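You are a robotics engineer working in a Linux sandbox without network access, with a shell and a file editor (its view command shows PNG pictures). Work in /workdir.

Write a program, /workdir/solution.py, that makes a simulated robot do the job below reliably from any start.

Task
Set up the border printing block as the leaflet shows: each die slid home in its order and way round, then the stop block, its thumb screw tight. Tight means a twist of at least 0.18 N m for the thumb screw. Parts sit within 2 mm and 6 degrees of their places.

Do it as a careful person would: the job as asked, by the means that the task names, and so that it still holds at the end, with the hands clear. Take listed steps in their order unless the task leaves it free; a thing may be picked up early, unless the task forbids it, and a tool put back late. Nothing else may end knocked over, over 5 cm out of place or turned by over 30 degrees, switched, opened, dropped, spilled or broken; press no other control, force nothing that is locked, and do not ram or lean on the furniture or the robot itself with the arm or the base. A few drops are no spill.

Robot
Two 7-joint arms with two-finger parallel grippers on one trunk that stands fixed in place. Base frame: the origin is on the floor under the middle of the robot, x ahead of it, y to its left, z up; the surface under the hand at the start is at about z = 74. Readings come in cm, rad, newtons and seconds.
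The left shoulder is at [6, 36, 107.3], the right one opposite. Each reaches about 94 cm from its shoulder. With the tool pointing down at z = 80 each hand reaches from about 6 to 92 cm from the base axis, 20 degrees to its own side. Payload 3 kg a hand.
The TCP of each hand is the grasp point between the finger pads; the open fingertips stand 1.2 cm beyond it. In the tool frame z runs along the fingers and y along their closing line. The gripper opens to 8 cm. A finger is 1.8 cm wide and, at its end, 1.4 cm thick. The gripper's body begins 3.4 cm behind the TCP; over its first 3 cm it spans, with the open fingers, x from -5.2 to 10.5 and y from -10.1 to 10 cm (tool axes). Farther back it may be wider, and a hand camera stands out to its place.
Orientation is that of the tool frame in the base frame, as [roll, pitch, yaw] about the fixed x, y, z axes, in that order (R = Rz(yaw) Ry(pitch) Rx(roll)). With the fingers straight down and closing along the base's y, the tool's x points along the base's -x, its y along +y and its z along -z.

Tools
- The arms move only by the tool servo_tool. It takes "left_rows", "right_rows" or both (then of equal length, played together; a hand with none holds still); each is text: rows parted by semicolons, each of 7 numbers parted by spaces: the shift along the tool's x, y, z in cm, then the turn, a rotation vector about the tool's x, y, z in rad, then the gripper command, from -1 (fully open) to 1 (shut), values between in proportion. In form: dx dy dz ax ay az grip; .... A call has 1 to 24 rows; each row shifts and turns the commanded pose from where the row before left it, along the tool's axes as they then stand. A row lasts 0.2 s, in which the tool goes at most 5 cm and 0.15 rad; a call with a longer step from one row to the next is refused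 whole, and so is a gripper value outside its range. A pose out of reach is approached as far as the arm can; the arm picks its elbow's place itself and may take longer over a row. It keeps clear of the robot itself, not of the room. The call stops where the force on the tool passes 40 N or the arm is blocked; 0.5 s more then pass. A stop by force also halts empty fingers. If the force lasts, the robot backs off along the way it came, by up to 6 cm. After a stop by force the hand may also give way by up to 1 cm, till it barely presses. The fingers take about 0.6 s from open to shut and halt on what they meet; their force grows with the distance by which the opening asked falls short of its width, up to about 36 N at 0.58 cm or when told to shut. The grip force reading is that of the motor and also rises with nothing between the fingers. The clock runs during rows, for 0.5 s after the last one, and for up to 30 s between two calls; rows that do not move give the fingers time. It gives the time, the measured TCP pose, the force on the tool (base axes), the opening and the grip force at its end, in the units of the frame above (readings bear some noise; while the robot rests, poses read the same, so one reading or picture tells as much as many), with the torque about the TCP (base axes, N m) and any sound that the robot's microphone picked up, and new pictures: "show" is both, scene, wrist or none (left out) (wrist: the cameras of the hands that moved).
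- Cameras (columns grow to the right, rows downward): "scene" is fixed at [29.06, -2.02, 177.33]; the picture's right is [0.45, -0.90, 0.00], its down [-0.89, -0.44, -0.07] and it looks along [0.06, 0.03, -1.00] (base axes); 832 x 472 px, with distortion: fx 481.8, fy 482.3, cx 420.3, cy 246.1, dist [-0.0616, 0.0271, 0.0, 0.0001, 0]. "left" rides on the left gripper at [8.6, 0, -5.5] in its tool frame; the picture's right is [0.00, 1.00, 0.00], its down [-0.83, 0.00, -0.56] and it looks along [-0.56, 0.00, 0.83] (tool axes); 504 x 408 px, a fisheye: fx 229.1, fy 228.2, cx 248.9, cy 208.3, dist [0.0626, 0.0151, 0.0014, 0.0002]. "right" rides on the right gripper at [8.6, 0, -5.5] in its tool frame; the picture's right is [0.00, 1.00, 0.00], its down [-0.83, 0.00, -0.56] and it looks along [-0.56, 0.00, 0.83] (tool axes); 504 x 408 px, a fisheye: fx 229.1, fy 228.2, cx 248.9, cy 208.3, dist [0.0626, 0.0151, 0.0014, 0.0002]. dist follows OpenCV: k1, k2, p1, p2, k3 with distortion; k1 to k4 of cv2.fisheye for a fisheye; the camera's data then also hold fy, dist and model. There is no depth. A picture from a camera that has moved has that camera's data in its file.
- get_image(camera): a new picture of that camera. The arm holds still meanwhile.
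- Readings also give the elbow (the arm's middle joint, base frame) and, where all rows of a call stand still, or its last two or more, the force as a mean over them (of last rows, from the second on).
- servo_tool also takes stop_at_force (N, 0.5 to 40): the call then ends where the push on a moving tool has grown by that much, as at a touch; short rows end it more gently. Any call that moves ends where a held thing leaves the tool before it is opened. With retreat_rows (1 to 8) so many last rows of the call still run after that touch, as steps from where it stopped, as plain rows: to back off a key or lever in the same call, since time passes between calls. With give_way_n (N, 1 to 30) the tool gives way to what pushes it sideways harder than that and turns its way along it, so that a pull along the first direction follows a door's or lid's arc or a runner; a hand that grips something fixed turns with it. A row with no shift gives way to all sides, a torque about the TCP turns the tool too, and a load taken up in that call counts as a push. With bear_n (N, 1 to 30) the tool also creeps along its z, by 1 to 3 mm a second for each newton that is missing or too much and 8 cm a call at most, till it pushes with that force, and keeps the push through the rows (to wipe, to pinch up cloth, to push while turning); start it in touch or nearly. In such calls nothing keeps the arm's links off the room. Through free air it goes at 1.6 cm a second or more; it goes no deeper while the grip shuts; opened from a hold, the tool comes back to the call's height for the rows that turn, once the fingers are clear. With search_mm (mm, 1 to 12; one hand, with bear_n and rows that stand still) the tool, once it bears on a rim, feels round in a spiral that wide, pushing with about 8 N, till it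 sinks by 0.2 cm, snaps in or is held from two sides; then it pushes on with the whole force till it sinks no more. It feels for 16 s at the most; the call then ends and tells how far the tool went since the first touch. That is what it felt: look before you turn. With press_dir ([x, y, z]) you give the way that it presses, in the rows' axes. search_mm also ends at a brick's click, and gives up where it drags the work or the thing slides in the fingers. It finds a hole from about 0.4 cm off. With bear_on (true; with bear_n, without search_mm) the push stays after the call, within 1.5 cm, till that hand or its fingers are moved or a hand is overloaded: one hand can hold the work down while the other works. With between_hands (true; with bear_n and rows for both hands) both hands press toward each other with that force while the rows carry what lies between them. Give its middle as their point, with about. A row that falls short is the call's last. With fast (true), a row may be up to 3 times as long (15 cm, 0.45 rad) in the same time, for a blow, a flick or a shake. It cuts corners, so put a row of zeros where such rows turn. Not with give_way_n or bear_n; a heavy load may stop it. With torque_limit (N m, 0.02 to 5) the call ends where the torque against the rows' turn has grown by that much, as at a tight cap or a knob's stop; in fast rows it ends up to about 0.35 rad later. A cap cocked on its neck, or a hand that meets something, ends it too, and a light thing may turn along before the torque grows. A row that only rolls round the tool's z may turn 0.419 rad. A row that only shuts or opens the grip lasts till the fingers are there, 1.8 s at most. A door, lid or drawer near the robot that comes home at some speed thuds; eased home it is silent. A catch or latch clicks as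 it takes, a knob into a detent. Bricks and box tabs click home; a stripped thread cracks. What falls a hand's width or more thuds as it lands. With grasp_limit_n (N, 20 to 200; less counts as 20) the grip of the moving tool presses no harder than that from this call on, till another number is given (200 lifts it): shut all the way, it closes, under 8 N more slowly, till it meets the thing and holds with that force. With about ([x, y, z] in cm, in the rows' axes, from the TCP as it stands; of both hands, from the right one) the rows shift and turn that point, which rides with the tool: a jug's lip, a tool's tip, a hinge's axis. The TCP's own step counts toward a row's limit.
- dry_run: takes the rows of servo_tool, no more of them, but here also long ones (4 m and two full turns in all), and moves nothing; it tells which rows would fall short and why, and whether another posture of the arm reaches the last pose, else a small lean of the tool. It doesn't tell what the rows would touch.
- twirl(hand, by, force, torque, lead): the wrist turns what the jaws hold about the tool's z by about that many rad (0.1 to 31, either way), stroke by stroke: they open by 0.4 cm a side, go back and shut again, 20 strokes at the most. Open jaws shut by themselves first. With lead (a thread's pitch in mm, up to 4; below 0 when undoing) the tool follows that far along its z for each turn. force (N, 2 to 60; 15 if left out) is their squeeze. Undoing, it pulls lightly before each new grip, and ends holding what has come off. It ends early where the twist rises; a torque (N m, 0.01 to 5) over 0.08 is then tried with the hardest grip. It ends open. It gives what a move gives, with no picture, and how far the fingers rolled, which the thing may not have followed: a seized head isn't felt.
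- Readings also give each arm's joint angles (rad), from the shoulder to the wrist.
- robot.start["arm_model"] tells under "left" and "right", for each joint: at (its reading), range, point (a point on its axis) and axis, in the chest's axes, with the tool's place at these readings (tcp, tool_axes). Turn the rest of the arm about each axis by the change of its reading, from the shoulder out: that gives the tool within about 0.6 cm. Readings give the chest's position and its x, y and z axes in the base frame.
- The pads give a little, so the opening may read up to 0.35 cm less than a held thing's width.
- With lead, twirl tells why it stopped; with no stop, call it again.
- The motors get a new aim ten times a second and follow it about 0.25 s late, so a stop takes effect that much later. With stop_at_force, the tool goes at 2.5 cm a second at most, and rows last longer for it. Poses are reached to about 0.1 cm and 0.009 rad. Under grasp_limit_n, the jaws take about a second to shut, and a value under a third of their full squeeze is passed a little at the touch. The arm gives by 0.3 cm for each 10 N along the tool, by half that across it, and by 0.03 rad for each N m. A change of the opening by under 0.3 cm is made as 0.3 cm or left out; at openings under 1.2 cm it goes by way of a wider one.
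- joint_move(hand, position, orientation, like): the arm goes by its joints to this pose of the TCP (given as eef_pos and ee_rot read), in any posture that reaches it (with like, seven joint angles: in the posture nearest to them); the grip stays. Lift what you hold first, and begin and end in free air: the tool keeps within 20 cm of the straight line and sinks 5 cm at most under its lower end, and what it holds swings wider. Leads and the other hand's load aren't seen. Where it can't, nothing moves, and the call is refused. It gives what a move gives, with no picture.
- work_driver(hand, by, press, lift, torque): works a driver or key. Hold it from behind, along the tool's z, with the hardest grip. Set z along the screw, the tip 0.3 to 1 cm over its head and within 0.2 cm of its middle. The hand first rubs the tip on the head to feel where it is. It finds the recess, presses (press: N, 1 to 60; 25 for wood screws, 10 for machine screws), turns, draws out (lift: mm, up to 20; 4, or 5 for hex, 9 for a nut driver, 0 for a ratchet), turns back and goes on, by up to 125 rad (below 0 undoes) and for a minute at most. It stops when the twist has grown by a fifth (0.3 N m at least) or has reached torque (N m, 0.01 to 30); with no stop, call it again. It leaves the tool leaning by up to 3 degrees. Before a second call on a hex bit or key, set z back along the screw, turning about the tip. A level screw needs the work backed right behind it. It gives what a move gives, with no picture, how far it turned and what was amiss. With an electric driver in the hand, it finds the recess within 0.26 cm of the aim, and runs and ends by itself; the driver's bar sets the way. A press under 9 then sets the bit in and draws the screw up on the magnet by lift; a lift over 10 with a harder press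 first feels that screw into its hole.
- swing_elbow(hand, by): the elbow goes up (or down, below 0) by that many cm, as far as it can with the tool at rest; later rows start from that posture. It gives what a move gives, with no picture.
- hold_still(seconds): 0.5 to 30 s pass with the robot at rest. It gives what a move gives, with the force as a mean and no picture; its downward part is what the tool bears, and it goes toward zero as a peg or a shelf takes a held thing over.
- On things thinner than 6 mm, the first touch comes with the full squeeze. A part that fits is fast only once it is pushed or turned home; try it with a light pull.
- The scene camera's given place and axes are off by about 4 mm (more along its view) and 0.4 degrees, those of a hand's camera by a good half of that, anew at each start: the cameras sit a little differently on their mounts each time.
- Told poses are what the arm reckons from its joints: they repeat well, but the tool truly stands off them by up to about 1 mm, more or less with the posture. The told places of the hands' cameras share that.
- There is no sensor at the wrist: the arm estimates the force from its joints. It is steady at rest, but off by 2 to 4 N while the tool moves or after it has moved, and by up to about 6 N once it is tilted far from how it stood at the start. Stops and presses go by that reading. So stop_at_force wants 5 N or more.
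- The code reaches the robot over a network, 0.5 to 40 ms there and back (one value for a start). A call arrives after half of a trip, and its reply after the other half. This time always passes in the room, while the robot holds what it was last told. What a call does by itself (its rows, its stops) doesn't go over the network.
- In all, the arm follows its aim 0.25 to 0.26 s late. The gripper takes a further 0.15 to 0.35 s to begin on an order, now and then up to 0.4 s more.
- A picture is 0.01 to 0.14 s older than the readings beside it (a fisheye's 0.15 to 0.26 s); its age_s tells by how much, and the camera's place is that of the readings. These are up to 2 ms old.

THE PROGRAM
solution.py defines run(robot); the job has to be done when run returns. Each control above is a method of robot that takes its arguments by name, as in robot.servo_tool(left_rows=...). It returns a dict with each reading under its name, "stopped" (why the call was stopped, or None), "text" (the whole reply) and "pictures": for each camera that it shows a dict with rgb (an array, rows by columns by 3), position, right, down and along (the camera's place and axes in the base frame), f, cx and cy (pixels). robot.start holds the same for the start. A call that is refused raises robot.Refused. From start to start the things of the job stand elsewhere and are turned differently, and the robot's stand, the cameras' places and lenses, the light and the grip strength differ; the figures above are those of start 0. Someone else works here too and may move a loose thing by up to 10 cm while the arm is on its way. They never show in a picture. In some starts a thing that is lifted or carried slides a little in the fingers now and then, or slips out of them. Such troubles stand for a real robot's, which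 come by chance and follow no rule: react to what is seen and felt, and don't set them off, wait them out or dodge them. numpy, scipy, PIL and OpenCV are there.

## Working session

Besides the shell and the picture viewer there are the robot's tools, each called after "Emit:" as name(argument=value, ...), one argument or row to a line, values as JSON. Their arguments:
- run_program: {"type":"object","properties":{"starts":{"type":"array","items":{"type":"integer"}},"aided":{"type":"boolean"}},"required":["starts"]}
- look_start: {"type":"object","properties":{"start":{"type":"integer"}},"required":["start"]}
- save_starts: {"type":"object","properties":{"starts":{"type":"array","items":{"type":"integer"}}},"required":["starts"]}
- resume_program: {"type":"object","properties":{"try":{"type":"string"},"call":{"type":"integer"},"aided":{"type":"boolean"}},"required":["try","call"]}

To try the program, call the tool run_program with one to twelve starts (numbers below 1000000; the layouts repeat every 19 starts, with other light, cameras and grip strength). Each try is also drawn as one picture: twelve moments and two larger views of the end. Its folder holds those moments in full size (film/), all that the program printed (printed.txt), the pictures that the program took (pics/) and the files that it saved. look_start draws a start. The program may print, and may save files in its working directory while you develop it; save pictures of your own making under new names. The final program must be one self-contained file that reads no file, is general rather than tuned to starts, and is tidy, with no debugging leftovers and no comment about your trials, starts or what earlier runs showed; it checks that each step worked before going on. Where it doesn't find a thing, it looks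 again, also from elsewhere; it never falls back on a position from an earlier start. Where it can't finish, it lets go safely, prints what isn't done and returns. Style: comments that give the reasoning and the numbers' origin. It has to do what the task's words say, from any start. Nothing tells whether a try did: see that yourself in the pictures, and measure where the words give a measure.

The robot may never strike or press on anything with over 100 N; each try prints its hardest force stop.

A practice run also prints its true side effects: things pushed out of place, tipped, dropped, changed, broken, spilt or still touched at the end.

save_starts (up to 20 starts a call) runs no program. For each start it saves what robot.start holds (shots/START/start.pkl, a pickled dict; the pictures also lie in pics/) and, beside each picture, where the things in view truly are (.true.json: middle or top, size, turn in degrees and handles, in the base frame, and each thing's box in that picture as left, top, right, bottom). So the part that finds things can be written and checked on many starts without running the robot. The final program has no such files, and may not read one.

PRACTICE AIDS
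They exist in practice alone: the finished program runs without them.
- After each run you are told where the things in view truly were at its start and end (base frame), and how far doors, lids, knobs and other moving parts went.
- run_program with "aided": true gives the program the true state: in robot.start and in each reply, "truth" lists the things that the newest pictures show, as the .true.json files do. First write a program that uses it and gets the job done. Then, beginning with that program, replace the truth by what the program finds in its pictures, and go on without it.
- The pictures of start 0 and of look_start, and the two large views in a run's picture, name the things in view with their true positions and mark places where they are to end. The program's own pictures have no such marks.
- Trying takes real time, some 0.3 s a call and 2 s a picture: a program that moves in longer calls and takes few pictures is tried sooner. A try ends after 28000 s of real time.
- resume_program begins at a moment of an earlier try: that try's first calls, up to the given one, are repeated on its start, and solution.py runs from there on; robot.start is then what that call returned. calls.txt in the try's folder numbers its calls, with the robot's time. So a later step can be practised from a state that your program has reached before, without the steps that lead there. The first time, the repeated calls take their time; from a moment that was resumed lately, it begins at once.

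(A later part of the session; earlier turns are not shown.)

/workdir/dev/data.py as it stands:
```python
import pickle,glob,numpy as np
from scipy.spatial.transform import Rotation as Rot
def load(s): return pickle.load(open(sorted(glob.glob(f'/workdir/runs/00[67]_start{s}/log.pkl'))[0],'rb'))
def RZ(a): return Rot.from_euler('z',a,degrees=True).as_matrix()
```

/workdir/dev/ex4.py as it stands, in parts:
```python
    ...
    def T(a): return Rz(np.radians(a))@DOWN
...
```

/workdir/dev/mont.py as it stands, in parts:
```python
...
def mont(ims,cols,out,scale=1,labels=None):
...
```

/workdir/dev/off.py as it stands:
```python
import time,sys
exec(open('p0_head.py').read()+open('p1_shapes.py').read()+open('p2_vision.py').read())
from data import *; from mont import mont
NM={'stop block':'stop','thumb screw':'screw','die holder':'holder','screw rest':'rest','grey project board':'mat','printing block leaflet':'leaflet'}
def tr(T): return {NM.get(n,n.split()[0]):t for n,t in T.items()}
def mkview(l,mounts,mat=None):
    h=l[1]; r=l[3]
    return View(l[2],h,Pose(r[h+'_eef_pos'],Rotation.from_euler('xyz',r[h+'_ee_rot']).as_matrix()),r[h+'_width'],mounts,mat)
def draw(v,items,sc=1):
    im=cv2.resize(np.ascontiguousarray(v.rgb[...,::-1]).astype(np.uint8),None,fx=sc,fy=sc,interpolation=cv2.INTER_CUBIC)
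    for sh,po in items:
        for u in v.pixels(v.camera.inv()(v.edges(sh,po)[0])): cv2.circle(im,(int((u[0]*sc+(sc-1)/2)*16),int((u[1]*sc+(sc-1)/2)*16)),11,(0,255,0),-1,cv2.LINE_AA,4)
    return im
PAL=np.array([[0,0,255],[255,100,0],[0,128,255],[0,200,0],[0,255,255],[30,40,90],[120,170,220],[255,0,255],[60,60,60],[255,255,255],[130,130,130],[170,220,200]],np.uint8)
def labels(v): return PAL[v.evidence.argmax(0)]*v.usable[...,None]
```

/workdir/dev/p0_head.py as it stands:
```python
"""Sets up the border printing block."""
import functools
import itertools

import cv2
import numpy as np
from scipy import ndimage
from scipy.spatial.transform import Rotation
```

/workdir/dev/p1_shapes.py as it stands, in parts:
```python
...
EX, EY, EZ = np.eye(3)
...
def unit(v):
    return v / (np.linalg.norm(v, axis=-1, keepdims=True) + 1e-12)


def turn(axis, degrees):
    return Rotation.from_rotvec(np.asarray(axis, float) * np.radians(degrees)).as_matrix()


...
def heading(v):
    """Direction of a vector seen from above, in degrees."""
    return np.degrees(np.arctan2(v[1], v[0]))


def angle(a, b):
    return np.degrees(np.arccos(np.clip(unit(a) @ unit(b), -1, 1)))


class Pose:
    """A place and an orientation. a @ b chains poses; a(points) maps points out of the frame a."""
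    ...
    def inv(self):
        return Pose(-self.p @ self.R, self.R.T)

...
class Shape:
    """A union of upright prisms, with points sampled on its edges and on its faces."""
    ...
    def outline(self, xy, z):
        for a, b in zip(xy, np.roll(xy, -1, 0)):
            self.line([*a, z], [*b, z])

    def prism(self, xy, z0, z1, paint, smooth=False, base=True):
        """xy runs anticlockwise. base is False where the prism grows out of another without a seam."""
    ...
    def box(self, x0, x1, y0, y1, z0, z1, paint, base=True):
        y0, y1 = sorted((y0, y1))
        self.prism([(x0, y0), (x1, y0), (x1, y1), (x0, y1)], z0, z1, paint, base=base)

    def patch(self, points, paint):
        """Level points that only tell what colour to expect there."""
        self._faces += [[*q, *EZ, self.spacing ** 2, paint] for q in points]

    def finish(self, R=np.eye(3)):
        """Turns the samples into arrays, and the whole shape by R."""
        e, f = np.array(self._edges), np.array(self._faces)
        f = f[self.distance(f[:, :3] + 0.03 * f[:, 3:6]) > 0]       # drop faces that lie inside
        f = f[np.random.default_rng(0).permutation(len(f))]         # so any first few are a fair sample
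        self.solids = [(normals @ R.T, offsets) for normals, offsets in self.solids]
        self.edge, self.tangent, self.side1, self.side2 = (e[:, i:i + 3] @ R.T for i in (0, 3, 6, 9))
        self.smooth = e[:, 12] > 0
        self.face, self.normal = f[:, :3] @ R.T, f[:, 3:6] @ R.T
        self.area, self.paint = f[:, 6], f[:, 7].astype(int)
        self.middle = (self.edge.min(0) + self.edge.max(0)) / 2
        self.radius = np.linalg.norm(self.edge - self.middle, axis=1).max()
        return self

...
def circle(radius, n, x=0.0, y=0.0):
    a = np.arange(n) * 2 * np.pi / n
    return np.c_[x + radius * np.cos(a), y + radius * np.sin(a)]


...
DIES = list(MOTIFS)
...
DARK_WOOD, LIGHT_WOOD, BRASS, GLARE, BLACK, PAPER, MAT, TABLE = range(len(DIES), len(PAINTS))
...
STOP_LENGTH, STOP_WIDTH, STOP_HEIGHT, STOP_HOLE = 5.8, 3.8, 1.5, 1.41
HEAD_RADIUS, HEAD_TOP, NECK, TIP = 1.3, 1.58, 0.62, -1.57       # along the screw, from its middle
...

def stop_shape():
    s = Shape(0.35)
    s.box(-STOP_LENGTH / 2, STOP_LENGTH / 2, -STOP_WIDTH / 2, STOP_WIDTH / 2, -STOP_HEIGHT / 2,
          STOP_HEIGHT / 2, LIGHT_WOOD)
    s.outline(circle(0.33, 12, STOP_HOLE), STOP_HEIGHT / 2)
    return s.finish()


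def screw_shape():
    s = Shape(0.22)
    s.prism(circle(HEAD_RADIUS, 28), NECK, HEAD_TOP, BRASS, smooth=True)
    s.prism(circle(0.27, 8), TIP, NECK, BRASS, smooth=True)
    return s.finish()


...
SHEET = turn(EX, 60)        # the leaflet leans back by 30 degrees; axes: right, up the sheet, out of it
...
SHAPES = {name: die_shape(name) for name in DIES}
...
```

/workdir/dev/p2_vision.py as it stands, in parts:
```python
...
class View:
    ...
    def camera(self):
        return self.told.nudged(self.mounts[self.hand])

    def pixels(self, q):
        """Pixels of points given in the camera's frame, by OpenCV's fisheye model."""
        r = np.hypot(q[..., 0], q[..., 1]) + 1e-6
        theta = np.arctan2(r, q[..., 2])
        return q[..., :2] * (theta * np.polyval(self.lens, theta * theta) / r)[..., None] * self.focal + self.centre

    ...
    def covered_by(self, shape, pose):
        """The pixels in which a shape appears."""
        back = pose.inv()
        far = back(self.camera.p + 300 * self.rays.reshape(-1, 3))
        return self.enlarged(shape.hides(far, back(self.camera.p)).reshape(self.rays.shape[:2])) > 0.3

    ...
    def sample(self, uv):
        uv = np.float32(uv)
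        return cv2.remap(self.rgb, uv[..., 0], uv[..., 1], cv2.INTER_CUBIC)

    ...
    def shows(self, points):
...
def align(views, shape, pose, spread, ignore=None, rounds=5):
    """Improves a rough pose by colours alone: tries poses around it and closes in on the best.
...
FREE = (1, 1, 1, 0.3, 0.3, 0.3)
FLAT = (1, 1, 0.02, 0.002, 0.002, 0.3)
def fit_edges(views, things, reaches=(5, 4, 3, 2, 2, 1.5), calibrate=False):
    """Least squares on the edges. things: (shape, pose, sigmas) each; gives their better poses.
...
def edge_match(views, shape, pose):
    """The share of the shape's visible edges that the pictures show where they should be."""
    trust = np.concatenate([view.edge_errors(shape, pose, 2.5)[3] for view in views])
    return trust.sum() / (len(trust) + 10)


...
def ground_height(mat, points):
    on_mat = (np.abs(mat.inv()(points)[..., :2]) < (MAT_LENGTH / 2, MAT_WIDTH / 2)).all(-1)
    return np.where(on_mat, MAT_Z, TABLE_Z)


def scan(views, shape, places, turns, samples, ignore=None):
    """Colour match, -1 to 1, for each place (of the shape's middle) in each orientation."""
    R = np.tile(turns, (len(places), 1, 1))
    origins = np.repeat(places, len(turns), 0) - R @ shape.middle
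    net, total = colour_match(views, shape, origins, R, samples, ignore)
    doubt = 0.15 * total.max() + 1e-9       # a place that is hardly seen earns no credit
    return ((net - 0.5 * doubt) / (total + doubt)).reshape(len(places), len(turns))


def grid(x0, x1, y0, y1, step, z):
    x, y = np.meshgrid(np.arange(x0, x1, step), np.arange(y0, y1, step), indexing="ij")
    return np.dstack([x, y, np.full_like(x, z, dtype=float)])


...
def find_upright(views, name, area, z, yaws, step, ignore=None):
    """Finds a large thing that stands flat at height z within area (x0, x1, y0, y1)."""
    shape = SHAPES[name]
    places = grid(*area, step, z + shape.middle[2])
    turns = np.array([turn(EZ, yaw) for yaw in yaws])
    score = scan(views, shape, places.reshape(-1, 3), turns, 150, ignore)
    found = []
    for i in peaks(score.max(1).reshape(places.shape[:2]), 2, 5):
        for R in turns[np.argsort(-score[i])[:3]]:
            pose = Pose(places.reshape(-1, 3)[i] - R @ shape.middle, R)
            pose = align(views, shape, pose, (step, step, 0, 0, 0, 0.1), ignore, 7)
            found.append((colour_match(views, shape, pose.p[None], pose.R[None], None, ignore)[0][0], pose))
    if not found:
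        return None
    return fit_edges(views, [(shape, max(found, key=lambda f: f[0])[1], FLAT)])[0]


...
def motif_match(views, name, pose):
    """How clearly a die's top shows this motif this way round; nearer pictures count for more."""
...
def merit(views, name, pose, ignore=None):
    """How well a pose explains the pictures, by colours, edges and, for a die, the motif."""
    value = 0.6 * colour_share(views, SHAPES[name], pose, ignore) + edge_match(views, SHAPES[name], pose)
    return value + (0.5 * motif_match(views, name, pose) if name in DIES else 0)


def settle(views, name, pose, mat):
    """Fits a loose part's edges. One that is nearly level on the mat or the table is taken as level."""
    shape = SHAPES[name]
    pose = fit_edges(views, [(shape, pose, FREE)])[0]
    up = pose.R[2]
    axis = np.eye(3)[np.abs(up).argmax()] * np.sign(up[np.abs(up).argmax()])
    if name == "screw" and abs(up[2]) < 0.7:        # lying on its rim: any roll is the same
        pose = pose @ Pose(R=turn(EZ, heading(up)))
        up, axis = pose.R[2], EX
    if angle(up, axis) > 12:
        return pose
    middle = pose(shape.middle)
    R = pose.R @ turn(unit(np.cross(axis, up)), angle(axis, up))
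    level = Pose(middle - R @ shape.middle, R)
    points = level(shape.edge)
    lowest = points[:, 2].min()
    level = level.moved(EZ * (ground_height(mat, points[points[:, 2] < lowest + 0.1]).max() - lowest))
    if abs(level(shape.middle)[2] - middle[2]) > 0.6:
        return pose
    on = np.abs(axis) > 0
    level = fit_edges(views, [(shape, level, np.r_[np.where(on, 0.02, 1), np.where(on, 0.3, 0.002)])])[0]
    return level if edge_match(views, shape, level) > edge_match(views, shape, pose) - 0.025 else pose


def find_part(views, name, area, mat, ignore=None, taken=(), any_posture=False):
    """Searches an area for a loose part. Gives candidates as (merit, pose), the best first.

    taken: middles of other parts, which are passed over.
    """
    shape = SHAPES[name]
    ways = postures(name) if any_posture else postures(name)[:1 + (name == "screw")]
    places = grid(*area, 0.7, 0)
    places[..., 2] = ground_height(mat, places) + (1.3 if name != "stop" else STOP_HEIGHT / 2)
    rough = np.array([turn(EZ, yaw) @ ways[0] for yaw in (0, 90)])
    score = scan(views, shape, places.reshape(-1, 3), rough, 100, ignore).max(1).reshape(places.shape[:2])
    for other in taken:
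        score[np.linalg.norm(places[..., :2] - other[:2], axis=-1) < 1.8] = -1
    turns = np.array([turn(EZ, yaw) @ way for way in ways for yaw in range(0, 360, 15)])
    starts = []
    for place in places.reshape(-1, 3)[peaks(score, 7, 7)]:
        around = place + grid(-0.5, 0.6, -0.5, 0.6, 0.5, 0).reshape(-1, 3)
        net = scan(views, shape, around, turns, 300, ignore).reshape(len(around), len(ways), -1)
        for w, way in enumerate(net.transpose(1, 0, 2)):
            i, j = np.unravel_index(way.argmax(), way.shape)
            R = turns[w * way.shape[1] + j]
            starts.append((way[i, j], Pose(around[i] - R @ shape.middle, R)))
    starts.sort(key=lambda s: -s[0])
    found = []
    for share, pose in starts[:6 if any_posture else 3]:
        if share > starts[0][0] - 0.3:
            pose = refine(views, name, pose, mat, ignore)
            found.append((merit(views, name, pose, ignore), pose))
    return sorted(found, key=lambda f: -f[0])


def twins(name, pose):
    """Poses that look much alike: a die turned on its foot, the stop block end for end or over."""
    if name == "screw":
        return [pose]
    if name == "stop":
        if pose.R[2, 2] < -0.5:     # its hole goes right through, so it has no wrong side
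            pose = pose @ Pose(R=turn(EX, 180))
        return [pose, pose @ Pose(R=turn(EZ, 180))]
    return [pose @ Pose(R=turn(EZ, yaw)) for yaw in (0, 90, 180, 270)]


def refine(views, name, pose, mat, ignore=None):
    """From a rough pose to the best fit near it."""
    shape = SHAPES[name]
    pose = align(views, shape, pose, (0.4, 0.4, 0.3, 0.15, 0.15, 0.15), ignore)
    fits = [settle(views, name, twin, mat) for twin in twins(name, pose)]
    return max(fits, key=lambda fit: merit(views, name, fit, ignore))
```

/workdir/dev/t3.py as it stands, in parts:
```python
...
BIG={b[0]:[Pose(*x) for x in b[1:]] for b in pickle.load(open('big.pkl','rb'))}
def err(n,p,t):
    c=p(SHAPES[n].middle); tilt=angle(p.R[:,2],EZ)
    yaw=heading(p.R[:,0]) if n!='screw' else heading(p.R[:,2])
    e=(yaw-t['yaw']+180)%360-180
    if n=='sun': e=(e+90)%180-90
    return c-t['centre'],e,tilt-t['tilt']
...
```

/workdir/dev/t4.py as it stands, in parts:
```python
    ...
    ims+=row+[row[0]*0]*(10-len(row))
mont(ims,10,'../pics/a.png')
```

```bash
cd /workdir/dev; python - <<'E'
s=open('p1_shapes.py').read()
s=s.replace('''    s.prism(circle(0.27, 8), TIP, NECK, BRASS, smooth=True)
    return s.finish()''','''    s.prism(circle(0.27, 8), TIP, NECK, BRASS, smooth=True)
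    s.finish().middle = EZ * (NECK + HEAD_TOP) / 2      # the head is what shows from afar
    return s''')
s=s.replace("        self.radius = np.linalg.norm(self.edge - self.middle, axis=1).max()\n","")
open('p1_shapes.py','w').write(s)
s=open('p2_vision.py').read()
s=s.replace('''def scan(views, shape, places, turns, samples, ignore=None):
    """Colour match, -1 to 1, for each place (of the shape's middle) in each orientation."""
    R = np.tile(turns, (len(places), 1, 1))
    origins = np.repeat(places, len(turns), 0) - R @ shape.middle
''','''def standing(shape, place, R):
    """The pose in which the shape, turned by R, stands with its middle over this point of the ground."""
    return Pose(place - [*(R @ shape.middle)[:2], (shape.edge @ R[2]).min()], R)


def scan(views, shape, places, turns, samples, ignore=None):
    """Colour match, -1 to 1, of the shape standing at each place in each orientation."""
    offsets = np.array([standing(shape, np.zeros(3), R).p for R in turns])
    origins, R = (places[:, None] + offsets).reshape(-1, 3), np.tile(turns, (len(places), 1, 1))
''')
s=s.replace("grid(*area, step, z + shape.middle[2])","grid(*area, step, z)")
s=s.replace('''            pose = Pose(places.reshape(-1, 3)[i] - R @ shape.middle, R)
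''','''            pose = standing(shape, places.reshape(-1, 3)[i], R)
''')
s=s.replace(''' + (1.3 if name != "stop" else STOP_HEIGHT / 2)''','')
s=s.replace('''            R = turns[w * way.shape[1] + j]
            starts.append((way[i, j], Pose(around[i] - R @ shape.middle, R)))''','''            starts.append((way[i, j], standing(shape, around[i], turns[w * way.shape[1] + j])))''')
open('p2_vision.py','w').write(s)
s=open('t3.py').read()
s=s.replace("c=p(SHAPES[n].middle);","c=p(SHAPES[n].middle*(n!='screw'));").replace("heading(p.R[:,2])","heading(-p.R[:,2])")
open('t3.py','w').write(s)
E
OMP_NUM_THREADS=1 python t3.py | sed 's/lot.*sto/sto/'
cat > t5.py <<'E'
from off import *
from t3 import err,BIG
PP=pickle.load(open('parts.pkl','rb'))
def one(s):
    L=load(s); T=tr(L[-1][4]); res,M,ho=PP[s]; mat,lf,_=BIG[s]; ho=Pose(*ho); out=[]; t0=time.time(); E=[]
    for n in DIES+['stop','screw']:
        V=[mkview(l,M,mat) for l in L if l[0][:3] in('far','nea') and NM.get(l[0].split(' ',1)[1],l[0].split()[1])==n]
        ign={v:v.covered_by(SHAPES['leaflet'],lf)|v.covered_by(SHAPES['holder'],ho) for v in V}
        p1=refine(V[:1],n,Pose(*res[n]),mat,ign); p=refine(V,n,p1,mat,ign); d,e,tl=err(n,p,T[n]); E.append(d)
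        d1,e1,tl1=err(n,p1,T[n])
        out.append('%s %.2f'%(n[:3],merit(V,n,p,ign))+('/%.2f,%.2f'%(motif_match(V,n,p),motif_match(V,n,p@Pose(R=turn(EZ,180)))) if n in DIES[:4] else '')+(' [%s %.0f %.0f(%d)]'%(d.round(1).tolist(),e,tl,T[n]['tilt']) if np.abs(d).max()>.2 or abs(e)>2.5 or abs(tl)>2.5 else '')+(' F[%s %.0f %.0f(%d)]'%(d1.round(1).tolist(),e1,tl1,T[n]['tilt']) if np.abs(d1).max()>.45 or abs(e1)>5 or abs(tl1)>5 else ''))
    print(s,' '.join(out),'t %.0f'%(time.time()-t0),flush=True)
    return E
if __name__=='__main__':
    from multiprocessing import Pool
    E=np.array(Pool(2).map(one,range(19,38))); print(np.median(E,0).round(2),np.median(abs(E),(0,1)))
E
OMP_NUM_THREADS=1 python t5.py
```

```text
19 sto 0.85/0.00 scr 0.75/0.00 t 27
22 sto 0.84/0.00 scr 0.76/0.00 t 32
20 sto 0.84/0.00 scr 0.59/0.17 t 31
23 sto 0.83/0.00 scr 0.62/0.00 t 29
21 sto 0.93/0.00 scr 0.73/0.00 [[1.4, 1.5, 0.0] 179 0(90)] t 26
24 sto 0.81/0.00 scr 0.61/0.00 t 28
25 sto 0.85/0.00 scr 0.85/0.00 t 23
28 sto 0.91/0.00 scr 0.71/0.00 t 24
26 sto 0.68/0.00 scr 0.38/0.00 t 29
29 sto 0.92/0.00 scr 0.72/0.00 t 30
27 sto 0.92/0.00 scr 0.45/0.00 [[1.0, -2.1, -0.0] -178 0(90)] t 29
30 sto 0.92/0.00 scr 0.86/0.00 t 23
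34 sto 0.92/0.00 scr 0.70/0.00 t 25
31 sto 0.87/0.00 scr 0.97/0.00 t 27
32 sto 0.80/0.00 scr 1.01/0.92 t 32
35 sto 0.87/0.00 scr 0.74/0.00 t 35
36 sto 0.92/0.00 scr 0.89/0.00 t 25
33 sto 0.79/0.00 scr 0.70/0.00 t 31
37 sto 0.85/0.52 scr 0.76/0.00 t 26
19 lot 1.12/0.72,0.35 fis 1.25/0.86,0.74 ele 1.13/0.72,0.37 lea 1.20/0.85,0.80 sun 1.11 sto 0.78 [[0.2, -0.1, -0.2] -0 -2(15)] scr 0.79 [[0.1, 0.0, -0.0] -4 -0(90)] t 8
22 lot 1.15/0.66,0.26 fis 1.31/0.89,0.74 ele 1.11/0.66,0.38 lea 1.26/0.87,0.80 sun 1.03 sto 0.75 F[[0.2, -0.1, -0.5] -0 5(0)] scr 0.92 [[-0.1, 0.1, -0.0] -5 0(90)] t 8
20 lot 1.09/0.64,0.29 fis 1.22/0.88,0.76 ele 1.02/0.69,0.39 lea 1.16/0.85,0.81 sun 1.01 [[0.2, 0.1, -0.2] -0 1(20)] F[[0.2, 0.1, -0.3] -1 -10(20)] sto 0.72 scr 0.76 t 7
23 lot 1.00/0.62,0.36 fis 1.27/0.88,0.78 ele 0.99/0.71,0.42 lea 1.20/0.84,0.79 sun 1.20 sto 0.68 F[[0.8, 0.1, -1.0] -3 17(0)] scr 0.76 [[0.1, 0.0, -0.2] 1 3(90)] F[[0.2, -0.0, -0.5] 1 2(90)] t 8
21 lot 1.02/0.64,0.32 fis 1.14/0.82,0.71 ele 1.18/0.70,0.37 [[-0.2, 0.0, -0.0] 0 0(0)] lea 1.18/0.85,0.79 [[4.8, -6.3, 0.0] 2 0(0)] F[[4.8, -6.3, -0.0] 2 0(0)] sun 0.98 sto 0.70 [[-0.1, 0.0, -0.3] -1 2(0)] scr 0.53 [[1.5, 1.5, -0.0] 180 0(90)] F[[1.5, 1.5, -0.0] 178 0(90)] t 8
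24 lot 1.00/0.65,0.24 fis 1.24/0.87,0.76 ele 1.05/0.67,0.35 lea 1.03/0.85,0.80 sun 0.98 sto 0.82 scr 0.76 F[[0.7, -0.1, -1.2] -1 0(90)] t 8
25 lot 1.12/0.68,0.27 fis 1.28/0.86,0.74 ele 1.10/0.70,0.39 lea 1.21/0.85,0.79 sun 1.15 sto 0.68 [[0.3, 0.1, -0.6] -178 18(0)] scr 0.91 [[0.0, 0.2, -0.4] -92 -2(90)] F[[0.1, 0.1, -0.4] -90 -2(90)] t 8
28 lot 1.17/0.71,0.37 fis 1.22/0.85,0.73 ele 1.19/0.73,0.39 lea 1.22/0.84,0.79 sun 1.15 sto 0.70 [[0.3, -0.1, -0.4] -1 31(0)] scr 0.84 t 9
26 lot 1.00/0.61,0.22 fis 1.19/0.87,0.78 ele 0.96/0.66,0.38 lea 1.10/0.85,0.80 sun 1.04 sto 0.51 scr 0.77 t 8
29 lot 1.21/0.69,0.35 [[0.2, -0.4, -0.0] 0 0(0)] fis 1.12/0.86,0.77 [[0.2, -0.5, 0.0] 1 0(0)] F[[0.2, -0.7, 0.0] 0 0(0)] ele 1.10/0.70,0.40 [[0.3, -0.3, -0.0] 0 0(0)] lea 1.33/0.85,0.80 [[0.3, -0.4, 0.0] -0 0(0)] sun 1.06 [[0.2, -0.4, -0.2] -1 0(21)] F[[0.2, -0.4, -0.0] 0 5(21)] sto 0.56 [[-0.4, -0.4, -0.1] 1 23(0)] F[[-0.5, -0.7, -0.2] 1 20(0)] scr 0.82 [[0.2, -0.5, -0.0] -35 -0(90)] F[[0.5, -0.3, -0.2] -31 -14(90)] t 9
27 lot 1.25/0.73,0.36 fis 1.28/0.88,0.76 ele 1.18/0.68,0.35 lea 1.28/0.88,0.84 sun 1.22 sto 0.84 scr 0.50 [[1.1, -2.1, -0.0] -180 0(90)] F[[1.5, -2.1, -0.8] -178 -1(90)] t 7
30 lot 1.23/0.68,0.35 fis 1.28/0.86,0.75 ele 1.16/0.71,0.39 lea 1.36/0.86,0.80 [[0.1, 0.1, -0.3] -0 1(0)] sun 1.17 sto 0.84 [[0.2, -0.1, -0.3] -0 2(0)] F[[0.7, -0.0, -1.0] -3 18(0)] scr 0.79 F[[0.4, 0.0, -0.7] 1 -3(90)] t 9
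31 lot 1.11/0.63,0.30 fis 1.27/0.86,0.73 ele 1.15/0.66,0.37 lea 1.06/0.87,0.81 sun 1.10 sto 0.65 F[[0.9, -0.2, -1.2] 3 18(0)] scr 0.86 t 8
34 lot 1.22/0.70,0.36 fis 1.21/0.87,0.75 ele 1.18/0.69,0.39 lea 1.34/0.84,0.78 [[0.0, -0.0, -0.2] -0 2(0)] sun 1.02 sto 0.81 [[0.0, -0.1, -0.3] 1 2(0)] scr 0.78 F[[0.1, -0.1, -0.5] 1 -3(90)] t 8
32 lot 1.21/0.69,0.36 fis 1.15/0.85,0.74 ele 1.15/0.70,0.38 lea 1.25/0.84,0.78 sun 0.95 sto 0.77 [[0.2, 0.2, -0.4] -1 -3(16)] F[[0.4, 0.1, -0.9] -2 -7(16)] scr 0.94 [[0.1, 0.0, -0.0] 66 -0(180)] F[[0.4, -0.0, -0.7] -177 -1(180)] t 7
35 lot 1.11/0.70,0.34 fis 1.35/0.87,0.74 ele 1.08/0.73,0.40 lea 1.28/0.86,0.79 sun 0.99 sto 0.65 [[0.3, -0.0, -0.3] 2 29(0)] F[[0.5, -0.1, -0.6] 2 10(0)] scr 0.81 t 9
33 lot 1.01/0.65,0.32 fis 1.22/0.85,0.73 ele 0.76/0.50,0.30 [[-0.2, 0.0, 0.3] -2 20(0)] lea 1.09/0.86,0.83 sun 1.02 [[0.1, -0.2, -0.0] -0 0(0)] sto 0.59 scr 0.77 [[0.3, -0.1, -0.0] -0 -0(90)] t 7
37 lot 1.13/0.69,0.34 fis 1.35/0.89,0.78 ele 0.98/0.66,0.39 lea 1.33/0.85,0.80 sun 1.26 sto 0.82 F[[0.6, -0.1, -0.9] 2 18(0)] scr 0.86 [[0.1, 0.0, -0.0] 4 -0(90)] t 7
36 lot 1.15/0.68,0.28 fis 1.19/0.85,0.74 [[-0.2, 0.1, 0.0] 0 0(0)] ele 1.18/0.71,0.40 lea 1.21/0.85,0.78 [[-0.2, 0.0, 0.0] 0 0(0)] sun 1.06 [[-0.2, -0.1, -0.0] -0 0(0)] sto 0.87 scr 0.92 [[-0.2, 0.0, -0.1] 0 -4(90)] t 9
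[[ 0.05 -0.01 -0.01]
 [ 0.04  0.   -0.  ]
 [ 0.03 -0.   -0.01]
 [ 0.07 -0.   -0.01]
 [ 0.07 -0.01 -0.05]
 [ 0.09 -0.04 -0.17]
 [ 0.08  0.01 -0.  ]] [0.08827083 0.04860855 0.00980383]
```

```bash
cd /workdir/dev; cat > t6.py <<'E'
from off import *
from t3 import err,BIG
PP=pickle.load(open('parts.pkl','rb')); ims=[]
for s in (25,28,30,34,26):
    L=load(s); T=tr(L[-1][4]); res,M,ho=PP[s]; mat,lf,_=BIG[s]; n='stop'
    V=[mkview(l,M,mat) for l in L if l[0] in('far stop block','near stop block')]
    p=fit_edges(V,[(SHAPES[n],Pose([*T[n]['centre'][:2],75.55],RZ(T[n]['yaw'])),FLAT)])[0]; print(edge_match(V,SHAPES[n],p),p.p-T[n]['centre'])
    v=V[1]; u=v.pixels(v.camera.inv()(p.p))*3
    ims.append(cv2.getRectSubPix(draw(v,[(SHAPES[n],p)],3),(380,330),tuple(u)))
mont(ims,5,'../pics/a.png')
E
OMP_NUM_THREADS=1 python t6.py
```

```text
0.3198924379664313 [-0.08289795  0.0800658   0.02265758]
0.3358460493123445 [ 0.0959801  -0.05141736  0.03936342]
0.2960772312073631 [ 0.05062148 -0.01706004  0.02817745]
0.29624665343961 [-0.11811089 -0.00561871  0.02410357]
0.2759408856301104 [-0.07846931 -0.04016017  0.03744018]
```

View /workdir/pics/a.png

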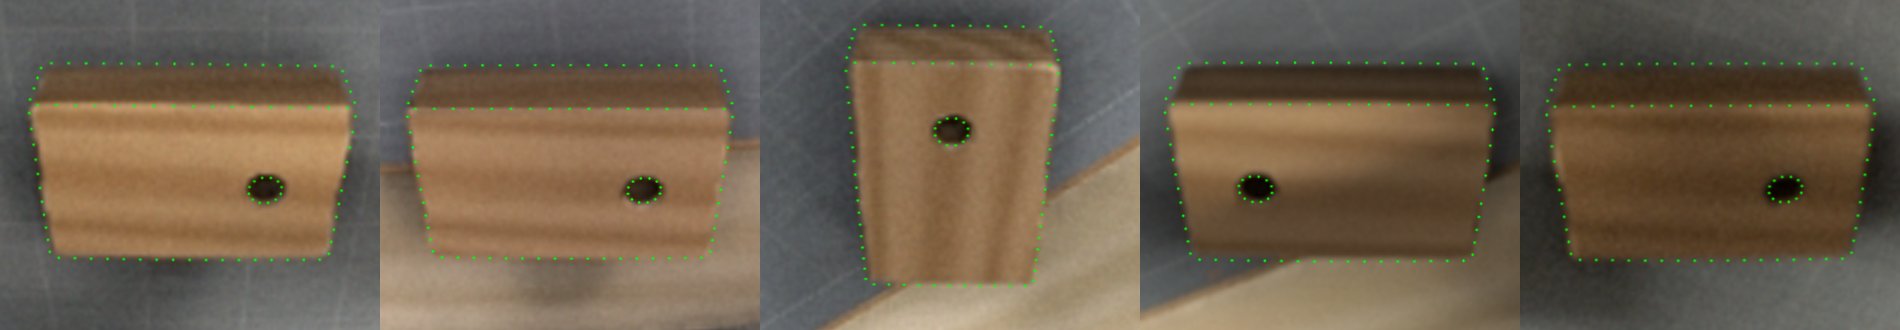

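```bash
cd /workdir/dev; python - <<'E'
s=open('p1_shapes.py').read()
a=s.index("def stop_shape"); b=s.index("def screw_shape")
s=s[:a]+'''def stop_shape():
    """Origin in its middle. Its edges are bevelled, so its outline shows 0.4 mm inside its size."""
    s, (a, b, c) = Shape(0.35), np.array([STOP_LENGTH, STOP_WIDTH, STOP_HEIGHT]) / 2 - 0.04
    s.box(-a, a, -b, b, -c, c, LIGHT_WOOD)
    s.outline(circle(0.34, 14, STOP_HOLE), STOP_HEIGHT / 2)
    s.patch([(x, y, STOP_HEIGHT / 2) for x, y in circle(0.15, 10, STOP_HOLE)], DARK_WOOD)
    return s.finish()


'''+s[b:]
open('p1_shapes.py','w').write(s)
s=open('p2_vision.py').read()
a=s.index("def settle("); b=s.index("def find_part")
s=s[:a]+'''def levelled(name, pose, mat):
    """The part laid level on the mat or the table, as near as may be to this pose.

    Also gives the freedom left to a part that lies so, and whether the ground under it is even.
    """
    shape, up = SHAPES[name], pose.R[2]
    axis = np.eye(3)[np.abs(up).argmax()] * np.sign(up[np.abs(up).argmax()])
    if name == "screw" and abs(up[2]) < 0.7:        # lying on its rim: any roll is the same
        pose = pose @ Pose(R=turn(EZ, heading(up)))
        up, axis = pose.R[2], EX
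    R = pose.R @ turn(unit(np.cross(axis, up)), angle(axis, up))
    points = standing(shape, pose(shape.middle), R)(shape.edge)
    under = ground_height(mat, points[points[:, 2] < points[:, 2].min() + 0.1])
    level = standing(shape, np.r_[pose(shape.middle)[:2], np.median(under)], R)
    return level, np.r_[np.where(axis, 0.03, 1), np.where(axis, 0.3, 0.002)], np.ptp(under) == 0


'''+s[b:]
s=s.replace('''            pose = refine(views, name, pose, mat, ignore)
            found.append((merit(views, name, pose, ignore), pose))''','''            found.append(refine(views, name, pose, mat, ignore))''')
a=s.index("def twins(")
s=s[:a]+'''def twins(name, pose):
    """Poses that look much alike: a die turned on its foot, the stop block or the screw end for end."""
    if name == "screw":
        head = Pose(SHAPES[name].middle)
        return [pose, pose @ head @ Pose(R=turn(EX, 180)) @ head.inv()]
    if name == "stop" and pose.R[2, 2] < -0.5:      # its hole goes right through: it has no wrong side
        pose = pose @ Pose(R=turn(EX, 180))
    return [pose @ Pose(R=turn(EZ, yaw)) for yaw in range(0, 360, 180 if name == "stop" else 90)]


def refine(views, name, pose, mat, ignore=None):
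    """From a rough pose of a loose part to the best fit near it. Gives (merit, pose).

    On even ground a part lies level unless it leans on something, so there that reading is preferred.
    """
    shape = SHAPES[name]

    def fitted(start, sigmas):
        fit = fit_edges(views, [(shape, start, sigmas)])[0]
        return merit(views, name, fit, ignore), fit

    def best(fits):
        return max(fits, key=lambda fit: fit[0])

    rough = align(views, shape, pose, (0.4, 0.4, 0.3, 0.15, 0.15, 0.15), ignore)
    free = best(fitted(start, FREE) for start in [pose] + twins(name, rough))
    level = align(views, shape, levelled(name, free[1], mat)[0], (0.3, 0.3, 0, 0, 0, 0.1), ignore, 4)
    level = best(fitted(*levelled(name, start, mat)[:2]) for start in twins(name, level))
    free = best([free, fitted(level[1], FREE)])
    return level if level[0] + 0.08 * levelled(name, level[1], mat)[2] > free[0] else free
'''
open('p2_vision.py','w').write(s)
s=open('t5.py').read()
s=s.replace("p1=refine(V[:1],n,Pose(*res[n]),mat,ign); p=refine(V,n,p1,mat,ign)","p1=refine(V[:1],n,Pose(*res[n]),mat,ign)[1]; p=refine(V,n,p1,mat,ign)[1]")
s=s.replace("+('/%.2f,%.2f'%(motif_match(V,n,p),motif_match(V,n,p@Pose(R=turn(EZ,180)))) if n in DIES[:4] else '')","").replace("max()>.2 or","max()>.25 or")
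open('t5.py','w').write(s)
s=open('t3.py').read()
s=s.replace('''heading(-p.R[:,2])''','''heading(-p.R[:,2])''').replace("    if n=='sun': e=","    if n=='screw' and t['tilt']>170: e=0\n    if n=='sun': e=")
open('t3.py','w').write(s)
E
OMP_NUM_THREADS=1 python t5.py
```

```text
19 lot 1.12 fis 1.25 ele 1.13 lea 1.20 sun 1.11 sto 0.84 [[0.1, -0.1, -0.0] -0 -3(15)] scr 0.79 [[0.1, 0.0, -0.0] -4 -0(90)] t 10
22 lot 1.15 fis 1.31 ele 1.11 lea 1.22 sun 1.04 sto 0.82 scr 0.92 [[-0.1, 0.1, -0.0] -5 0(90)] t 10
20 lot 1.09 fis 1.22 ele 1.02 lea 1.16 sun 0.98 [[0.1, 0.1, -0.2] -0 3(20)] F[[0.1, 0.1, -0.1] 0 7(20)] sto 0.71 scr 0.76 t 8
23 lot 1.01 fis 1.27 ele 1.00 lea 1.20 sun 1.21 sto 0.72 scr 0.70 t 9
21 lot 1.02 fis 1.18 ele 1.18 lea 1.19 [[4.8, -6.3, 0.0] 2 0(0)] F[[4.8, -6.3, -0.0] 2 0(0)] sun 1.00 [[-0.0, -0.1, -0.0] -2 5(0)] sto 0.66 scr 0.87 t 8
24 lot 1.00 fis 1.25 ele 1.05 lea 1.03 sun 0.98 sto 0.82 scr 0.77 F[[0.7, -0.1, -1.2] -1 0(90)] t 8
28 lot 1.17 fis 1.23 ele 1.19 lea 1.22 sun 1.15 sto 0.89 scr 0.84 t 8
25 lot 1.12 fis 1.28 ele 1.11 lea 1.21 sun 1.17 sto 0.86 scr 0.91 [[0.0, 0.2, -0.4] -91 -2(90)] F[[0.1, 0.1, -0.5] -90 -2(90)] t 9
29 lot 1.21 [[0.2, -0.4, -0.0] 0 0(0)] fis 1.13 [[0.2, -0.5, -0.0] 1 2(0)] F[[0.2, -0.7, 0.0] 0 0(0)] ele 1.10 [[0.3, -0.3, -0.0] 0 0(0)] lea 1.35 [[0.3, -0.4, 0.0] -0 1(0)] sun 1.06 [[0.2, -0.4, -0.2] -1 0(21)] F[[0.2, -0.4, -0.0] 0 5(21)] sto 0.68 [[0.1, -0.5, 0.0] -1 0(0)] F[[0.2, -0.6, 0.0] -1 0(0)] scr 0.81 [[0.3, -0.5, -0.0] -35 -0(90)] F[[0.2, -0.5, -0.0] -36 -0(90)] t 8
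26 lot 1.01 fis 1.19 ele 0.96 lea 1.11 sun 1.04 sto 0.57 scr 0.77 t 10
30 lot 1.23 fis 1.30 ele 1.16 lea 1.36 [[0.1, 0.1, -0.3] -0 1(0)] sun 1.14 sto 0.87 F[[0.5, -0.0, -0.6] -3 17(0)] scr 0.79 t 8
27 lot 1.26 fis 1.29 ele 1.19 lea 1.28 sun 1.22 sto 0.85 scr 0.80 t 11
31 lot 1.11 fis 1.29 ele 1.15 lea 1.06 sun 1.11 sto 0.72 scr 0.86 t 8
32 lot 1.21 fis 1.15 ele 1.15 lea 1.25 sun 0.96 sto 0.80 [[0.0, 0.1, -0.1] -1 -3(16)] F[[0.3, 0.1, -0.7] -1 -10(16)] scr 0.94 F[[0.5, -0.0, -0.8] 0 -2(180)] t 8
34 lot 1.22 fis 1.21 ele 1.18 lea 1.27 sun 1.02 sto 0.86 F[[0.5, -0.2, -0.9] 2 21(0)] scr 0.78 F[[0.1, -0.1, -0.5] 1 -3(90)] t 10
33 lot 1.01 fis 1.22 ele 0.92 lea 1.09 sun 1.02 sto 0.60 scr 0.77 [[0.3, -0.1, -0.0] -0 0(90)] t 8
35 lot 1.11 fis 1.35 ele 1.05 lea 1.28 sun 0.99 sto 0.85 [[0.0, 0.0, 0.2] 1 3(0)] F[[0.2, -0.0, -0.1] 2 9(0)] scr 0.81 t 12
37 lot 1.13 fis 1.33 ele 0.98 lea 1.33 sun 1.26 sto 0.88 scr 0.86 [[0.1, 0.0, -0.0] 4 -0(90)] t 10
36 lot 1.15 fis 1.18 ele 1.18 lea 1.21 sun 1.07 sto 0.84 scr 0.88 t 11
[[ 0.06 -0.01 -0.01]
 [ 0.04  0.   -0.01]
 [ 0.05 -0.01 -0.02]
 [ 0.08 -0.   -0.01]
 [ 0.08 -0.01 -0.07]
 [-0.04 -0.01  0.05]
 [ 0.04 -0.03 -0.01]] [0.0857008  0.04583767 0.01705438]
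```

```bash
cd /workdir/dev; cat > t7.py <<'E'
from off import *
from t3 import BIG
PP=pickle.load(open('parts.pkl','rb')); ims=[]
for s in (19,20,26,27,33,36):
    L=load(s); res,M,ho=PP[s]; mat,lf,_=BIG[s]
    V=[mkview(l,M,mat) for l in L]
    lf=fit_edges(V[:4],[(SHAPES['leaflet'],lf,FLAT)])[0]; sh=lf@Pose(R=SHEET)
    G=grid(0,21,0,9,.035,0); P=sh(G); c=sh([10,4.3,0])
    probe=sh(grid(3,18,3,6,1,0).reshape(-1,3))
    V=[v for v in V if v.shows(probe).all()]
    v=max(V,key=lambda v:(v.camera.p-c)@sh.R[:,2]/np.linalg.norm(v.camera.p-c)**3); print(np.linalg.norm(v.camera.p-c))
    ims.append(np.uint8(v.sample(v.pixels(v.camera.inv()(P))).clip(0,255)).transpose(1,0,2)[::-1,:,::-1])
mont(ims,3,'../pics/a.png')
E
OMP_NUM_THREADS=1 python t7.py
```

```text
39.30833490998238
21.348587855441995
30.711331325913154
32.33804350813872
29.479479836655592
37.55008897793865
```

View /workdir/pics/a.png

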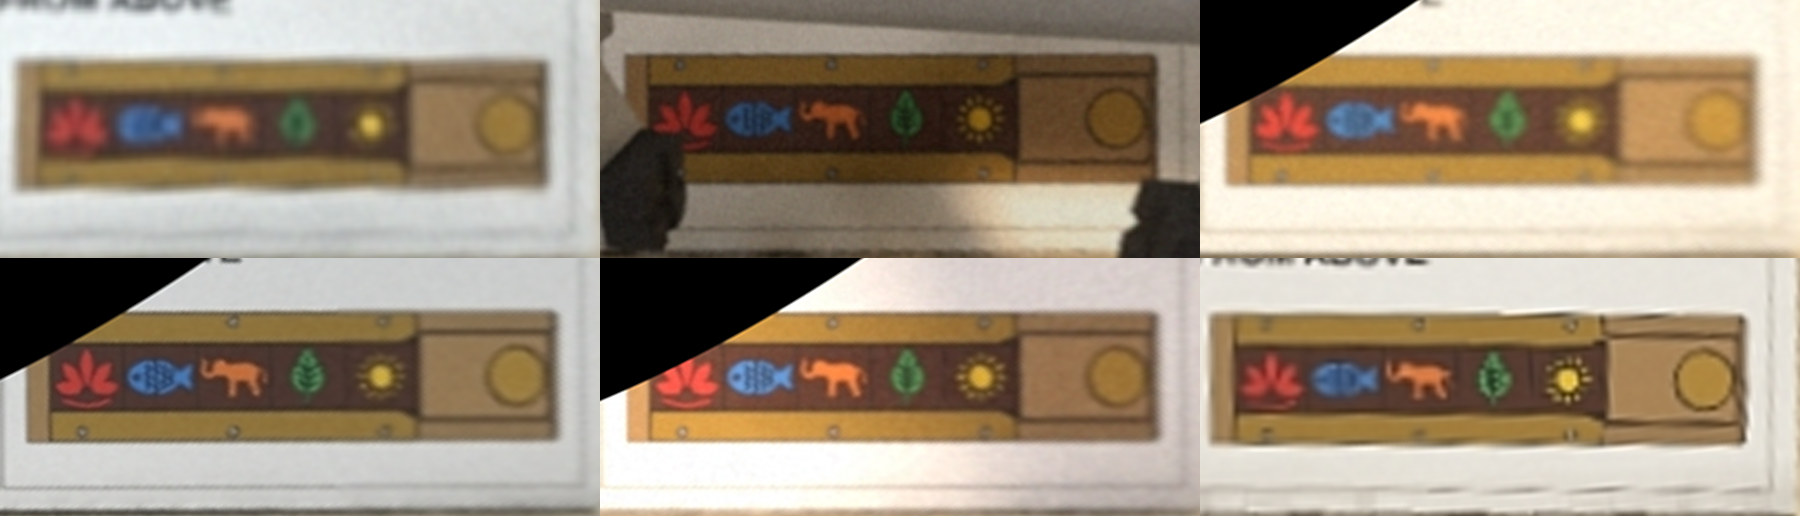

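```bash
cd /workdir/dev; cat > t8.py <<'E'
from off import *
np.set_printoptions(suppress=True,linewidth=200)
st=pickle.load(open('../shots/0/start.pkl','rb'))
for h in ('left','right'): 
    m=st['arm_model'][h]; print(h,m if not isinstance(m,dict) else {k:v for k,v in m.items()})
D={'left':[],'right':[]}
for s in range(19,38):
    for l in load(s):
        h=l[1]; r=l[3]; R=Rotation.from_euler('xyz',r[h+'_ee_rot']).as_matrix(); p=np.array(r[h+'_eef_pos'])
        yaw=heading(-R[:,0]); a=np.degrees(r[h+" joints allow a turn about the tool's z of"]); d=p-[6,36 if h=='left' else -36,0]
        D[h].append([heading(d),np.hypot(*d[:2]),p[2],yaw,yaw-a[1],yaw-a[0],*r[h+'_joint angles']])
for h in D:
    A=np.array(D[h]); A=A[A[:,2]<95]; A=A[np.argsort(A[:,0])]; print(h); print(A[::11].round(1))
print([ (s,pickle.load(open(f'../shots/{s}/start.pkl','rb'))['chest position']) for s in range(0,19,4)])
E
OMP_NUM_THREADS=1 python t8.py
```

```text
left {'at': [0.20141, 0.20839, 0.10123, 1.84499, -0.02391, 1.08804, 0.31049], 'range': [[-2.86234, 2.86234], [-1.72788, 1.72788], [-2.86234, 2.86234], [0.10472, 3.03687], [-2.86234, 2.86234], [-0.57596, 3.12414], [-3.64774, 2.07694]], 'point': [[6.0, 36.0, 0.0], [6.0, 36.0, 0.0], [12.4, 34.69, 30.92], [20.1, 32.27, 29.22], [56.2, 20.86, 18.75], [56.2, 20.86, 18.75], [64.59, 18.16, 8.06]], 'axis': [[0.0, 0.0, -1.0], [0.2001, 0.9798, 0.0], [-0.2026, 0.0414, -0.9784], [0.2959, 0.955, -0.0209], [-0.8437, 0.2716, 0.463], [0.3065, 0.9519, 0.0002], [-0.0013, 0.0002, 1.0]], 'slides': [False, False, False, False, False, False, False], 'tcp': [64.6, 18.16, -1.94], 'tool_axes': [[-1.0, 0.001, -0.0013], [0.001, 1.0, -0.0002], [0.0013, -0.0002, -1.0]]}
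right {'at': [0.08727, -0.00227, 0.07313, 2.20086, -0.00017, 0.9437, 0.15987], 'range': [[-2.86234, 2.86234], [-1.72788, 1.72788], [-2.86234, 2.86234], [0.10472, 3.03687], [-2.86234, 2.86234], [-0.57596, 3.12414], [-3.64774, 2.07694]], 'point': [[6.0, -36.0, 0.0], [6.0, -36.0, 0.0], [5.93, -36.01, 31.6], [14.07, -34.69, 31.62], [49.54, -28.96, 15.74], [49.54, -28.96, 15.74], [58.21, -27.56, 5.03]], 'axis': [[0.0, 0.0, 1.0], [-0.0871, 0.9962, 0.0], [-0.0022, -0.0002, 1.0], [-0.1596, 0.9872, -0.0002], [0.7989, 0.1291, -0.5874], [-0.1597, 0.9872, -0.0003], [-0.0008, -0.0004, -1.0]], 'slides': [False, False, False, False, False, False, False], 'tcp': [58.21, -27.56, -4.97], 'tool_axes': [[-1.0, -0.0005, 0.0008], [-0.0005, 1.0, -0.0004], [-0.0008, -0.0004, -1.0]]}
left
[[ -56.8   39.2   88.8   -0.    -0.  -220.    -0.4   -1.3    1.5    2.6    1.4    1.3    0.1]
 [ -47.1   39.    81.7  -34.    36.  -304.     2.6   -0.5   -2.     2.7   -1.1    0.5    1. ]
 [ -43.9   80.7   84.8  -86.4   73.6 -256.4    0.7    1.3    0.2    0.5   -0.2    1.3   -0.7]
 [ -40.6   50.6   89.1    0.3   80.3 -289.7    0.5    0.2    0.2    2.4   -0.1    0.6    0.8]
 [ -36.4   43.9   81.7  -18.8  131.2 -288.8    0.4    0.2    0.2    2.6   -0.2    0.3    0.4]
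 [ -32.5   45.9   89.4   -0.3   79.7 -240.3    0.6    0.1   -0.1    2.5    0.     0.6    0.6]
 [ -30.4   64.1   88.5   -0.1  119.9 -270.1    1.     0.6   -0.5    1.8    0.4    0.8    0.3]
 [ -27.9   72.4   88.9   -0.    99.9 -260.     0.5    0.7    0.     1.4   -0.     1.     0.5]
 [ -23.3   37.8   89.2   -0.   100.  -240.     0.4   -0.2    0.     2.8    0.     0.5    0.4]
 [ -20.5   64.9   89.1    0.   130.  -260.     0.5    0.5   -0.1    1.8    0.1    0.8    0.3]
 [ -13.9   42.3   89.2    0.1  100.1 -219.9    0.1   -0.     0.1    2.7    0.     0.5    0.2]
 [ -10.4   34.1   89.2   -0.   150.  -260.     0.2   -0.3   -0.1    2.9   -0.     0.5    0.2]
 [  -5.1   50.2   81.4   12.8  152.8 -257.2    0.1    0.4   -0.     2.4    0.     0.4    0.3]]
right
[[  -2.    40.5   89.2    0.   200.1 -119.9   -0.3   -0.1    0.2    2.7    0.     0.5   -0.1]
 [   0.4   52.5   81.7   19.1  249.1 -160.9   -0.5    0.4    0.4    2.3   -0.4    0.5   -0.1]
 [   5.1   49.8   88.6   -0.   250.  -110.    -0.1    0.2    0.2    2.4   -0.     0.6    0.1]
 [  10.5   34.6   89.3   -0.   260.  -150.    -0.2   -0.3    0.4    2.9    0.2    0.5    0. ]
 [  15.7   52.1   81.6  -29.6  270.4 -139.6    0.1    0.4    0.1    2.3   -0.1    0.4    0.9]
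 [  18.4   50.4   81.6   -5.2  264.8 -145.2    0.1    0.4    0.2    2.4   -0.1    0.4    0.5]
 [  20.1   38.3   89.2    0.2  230.2  -99.8    0.1   -0.1    0.2    2.8    0.1    0.5    0.3]
 [  22.8   45.3   81.7    6.1  276.1 -143.9   -0.5    0.4    0.8    2.5   -0.7    0.4    0.8]
 [  24.3   70.5   81.6   22.1  262.1 -117.9    0.3    0.8    0.2    1.5   -0.2    0.8    0.1]
 [  27.7   74.1   81.8  -27.1  262.9 -107.1    0.3    0.9    0.2    1.3   -0.2    0.9    1.1]
 [  29.8   72.4   81.6   25.2  265.2 -104.8    0.4    0.9    0.2    1.4   -0.2    0.9    0.2]
 [  33.    57.8   81.7  -10.   280.  -120.     0.1    0.6    0.4    2.1   -0.4    0.6    1. ]
 [  35.    47.8   88.4    0.   250.   -80.     0.3    0.1    0.3    2.5   -0.1    0.5    0.7]
 [  38.6   55.1   89.     0.   280.   -80.     0.5    0.3    0.2    2.2   -0.1    0.7    0.7]
 [  43.6   46.3   81.6   29.8  299.7 -120.2    0.3    0.3    0.4    2.5   -0.3    0.4    0.5]]
[(0, [0.0, 0.01, 107.29]), (4, [0.01, 0.01, 107.3]), (8, [-0.01, 0.01, 107.3]), (12, [0.0, -0.02, 107.29]), (16, [-0.0, -0.01, 107.3])]
```

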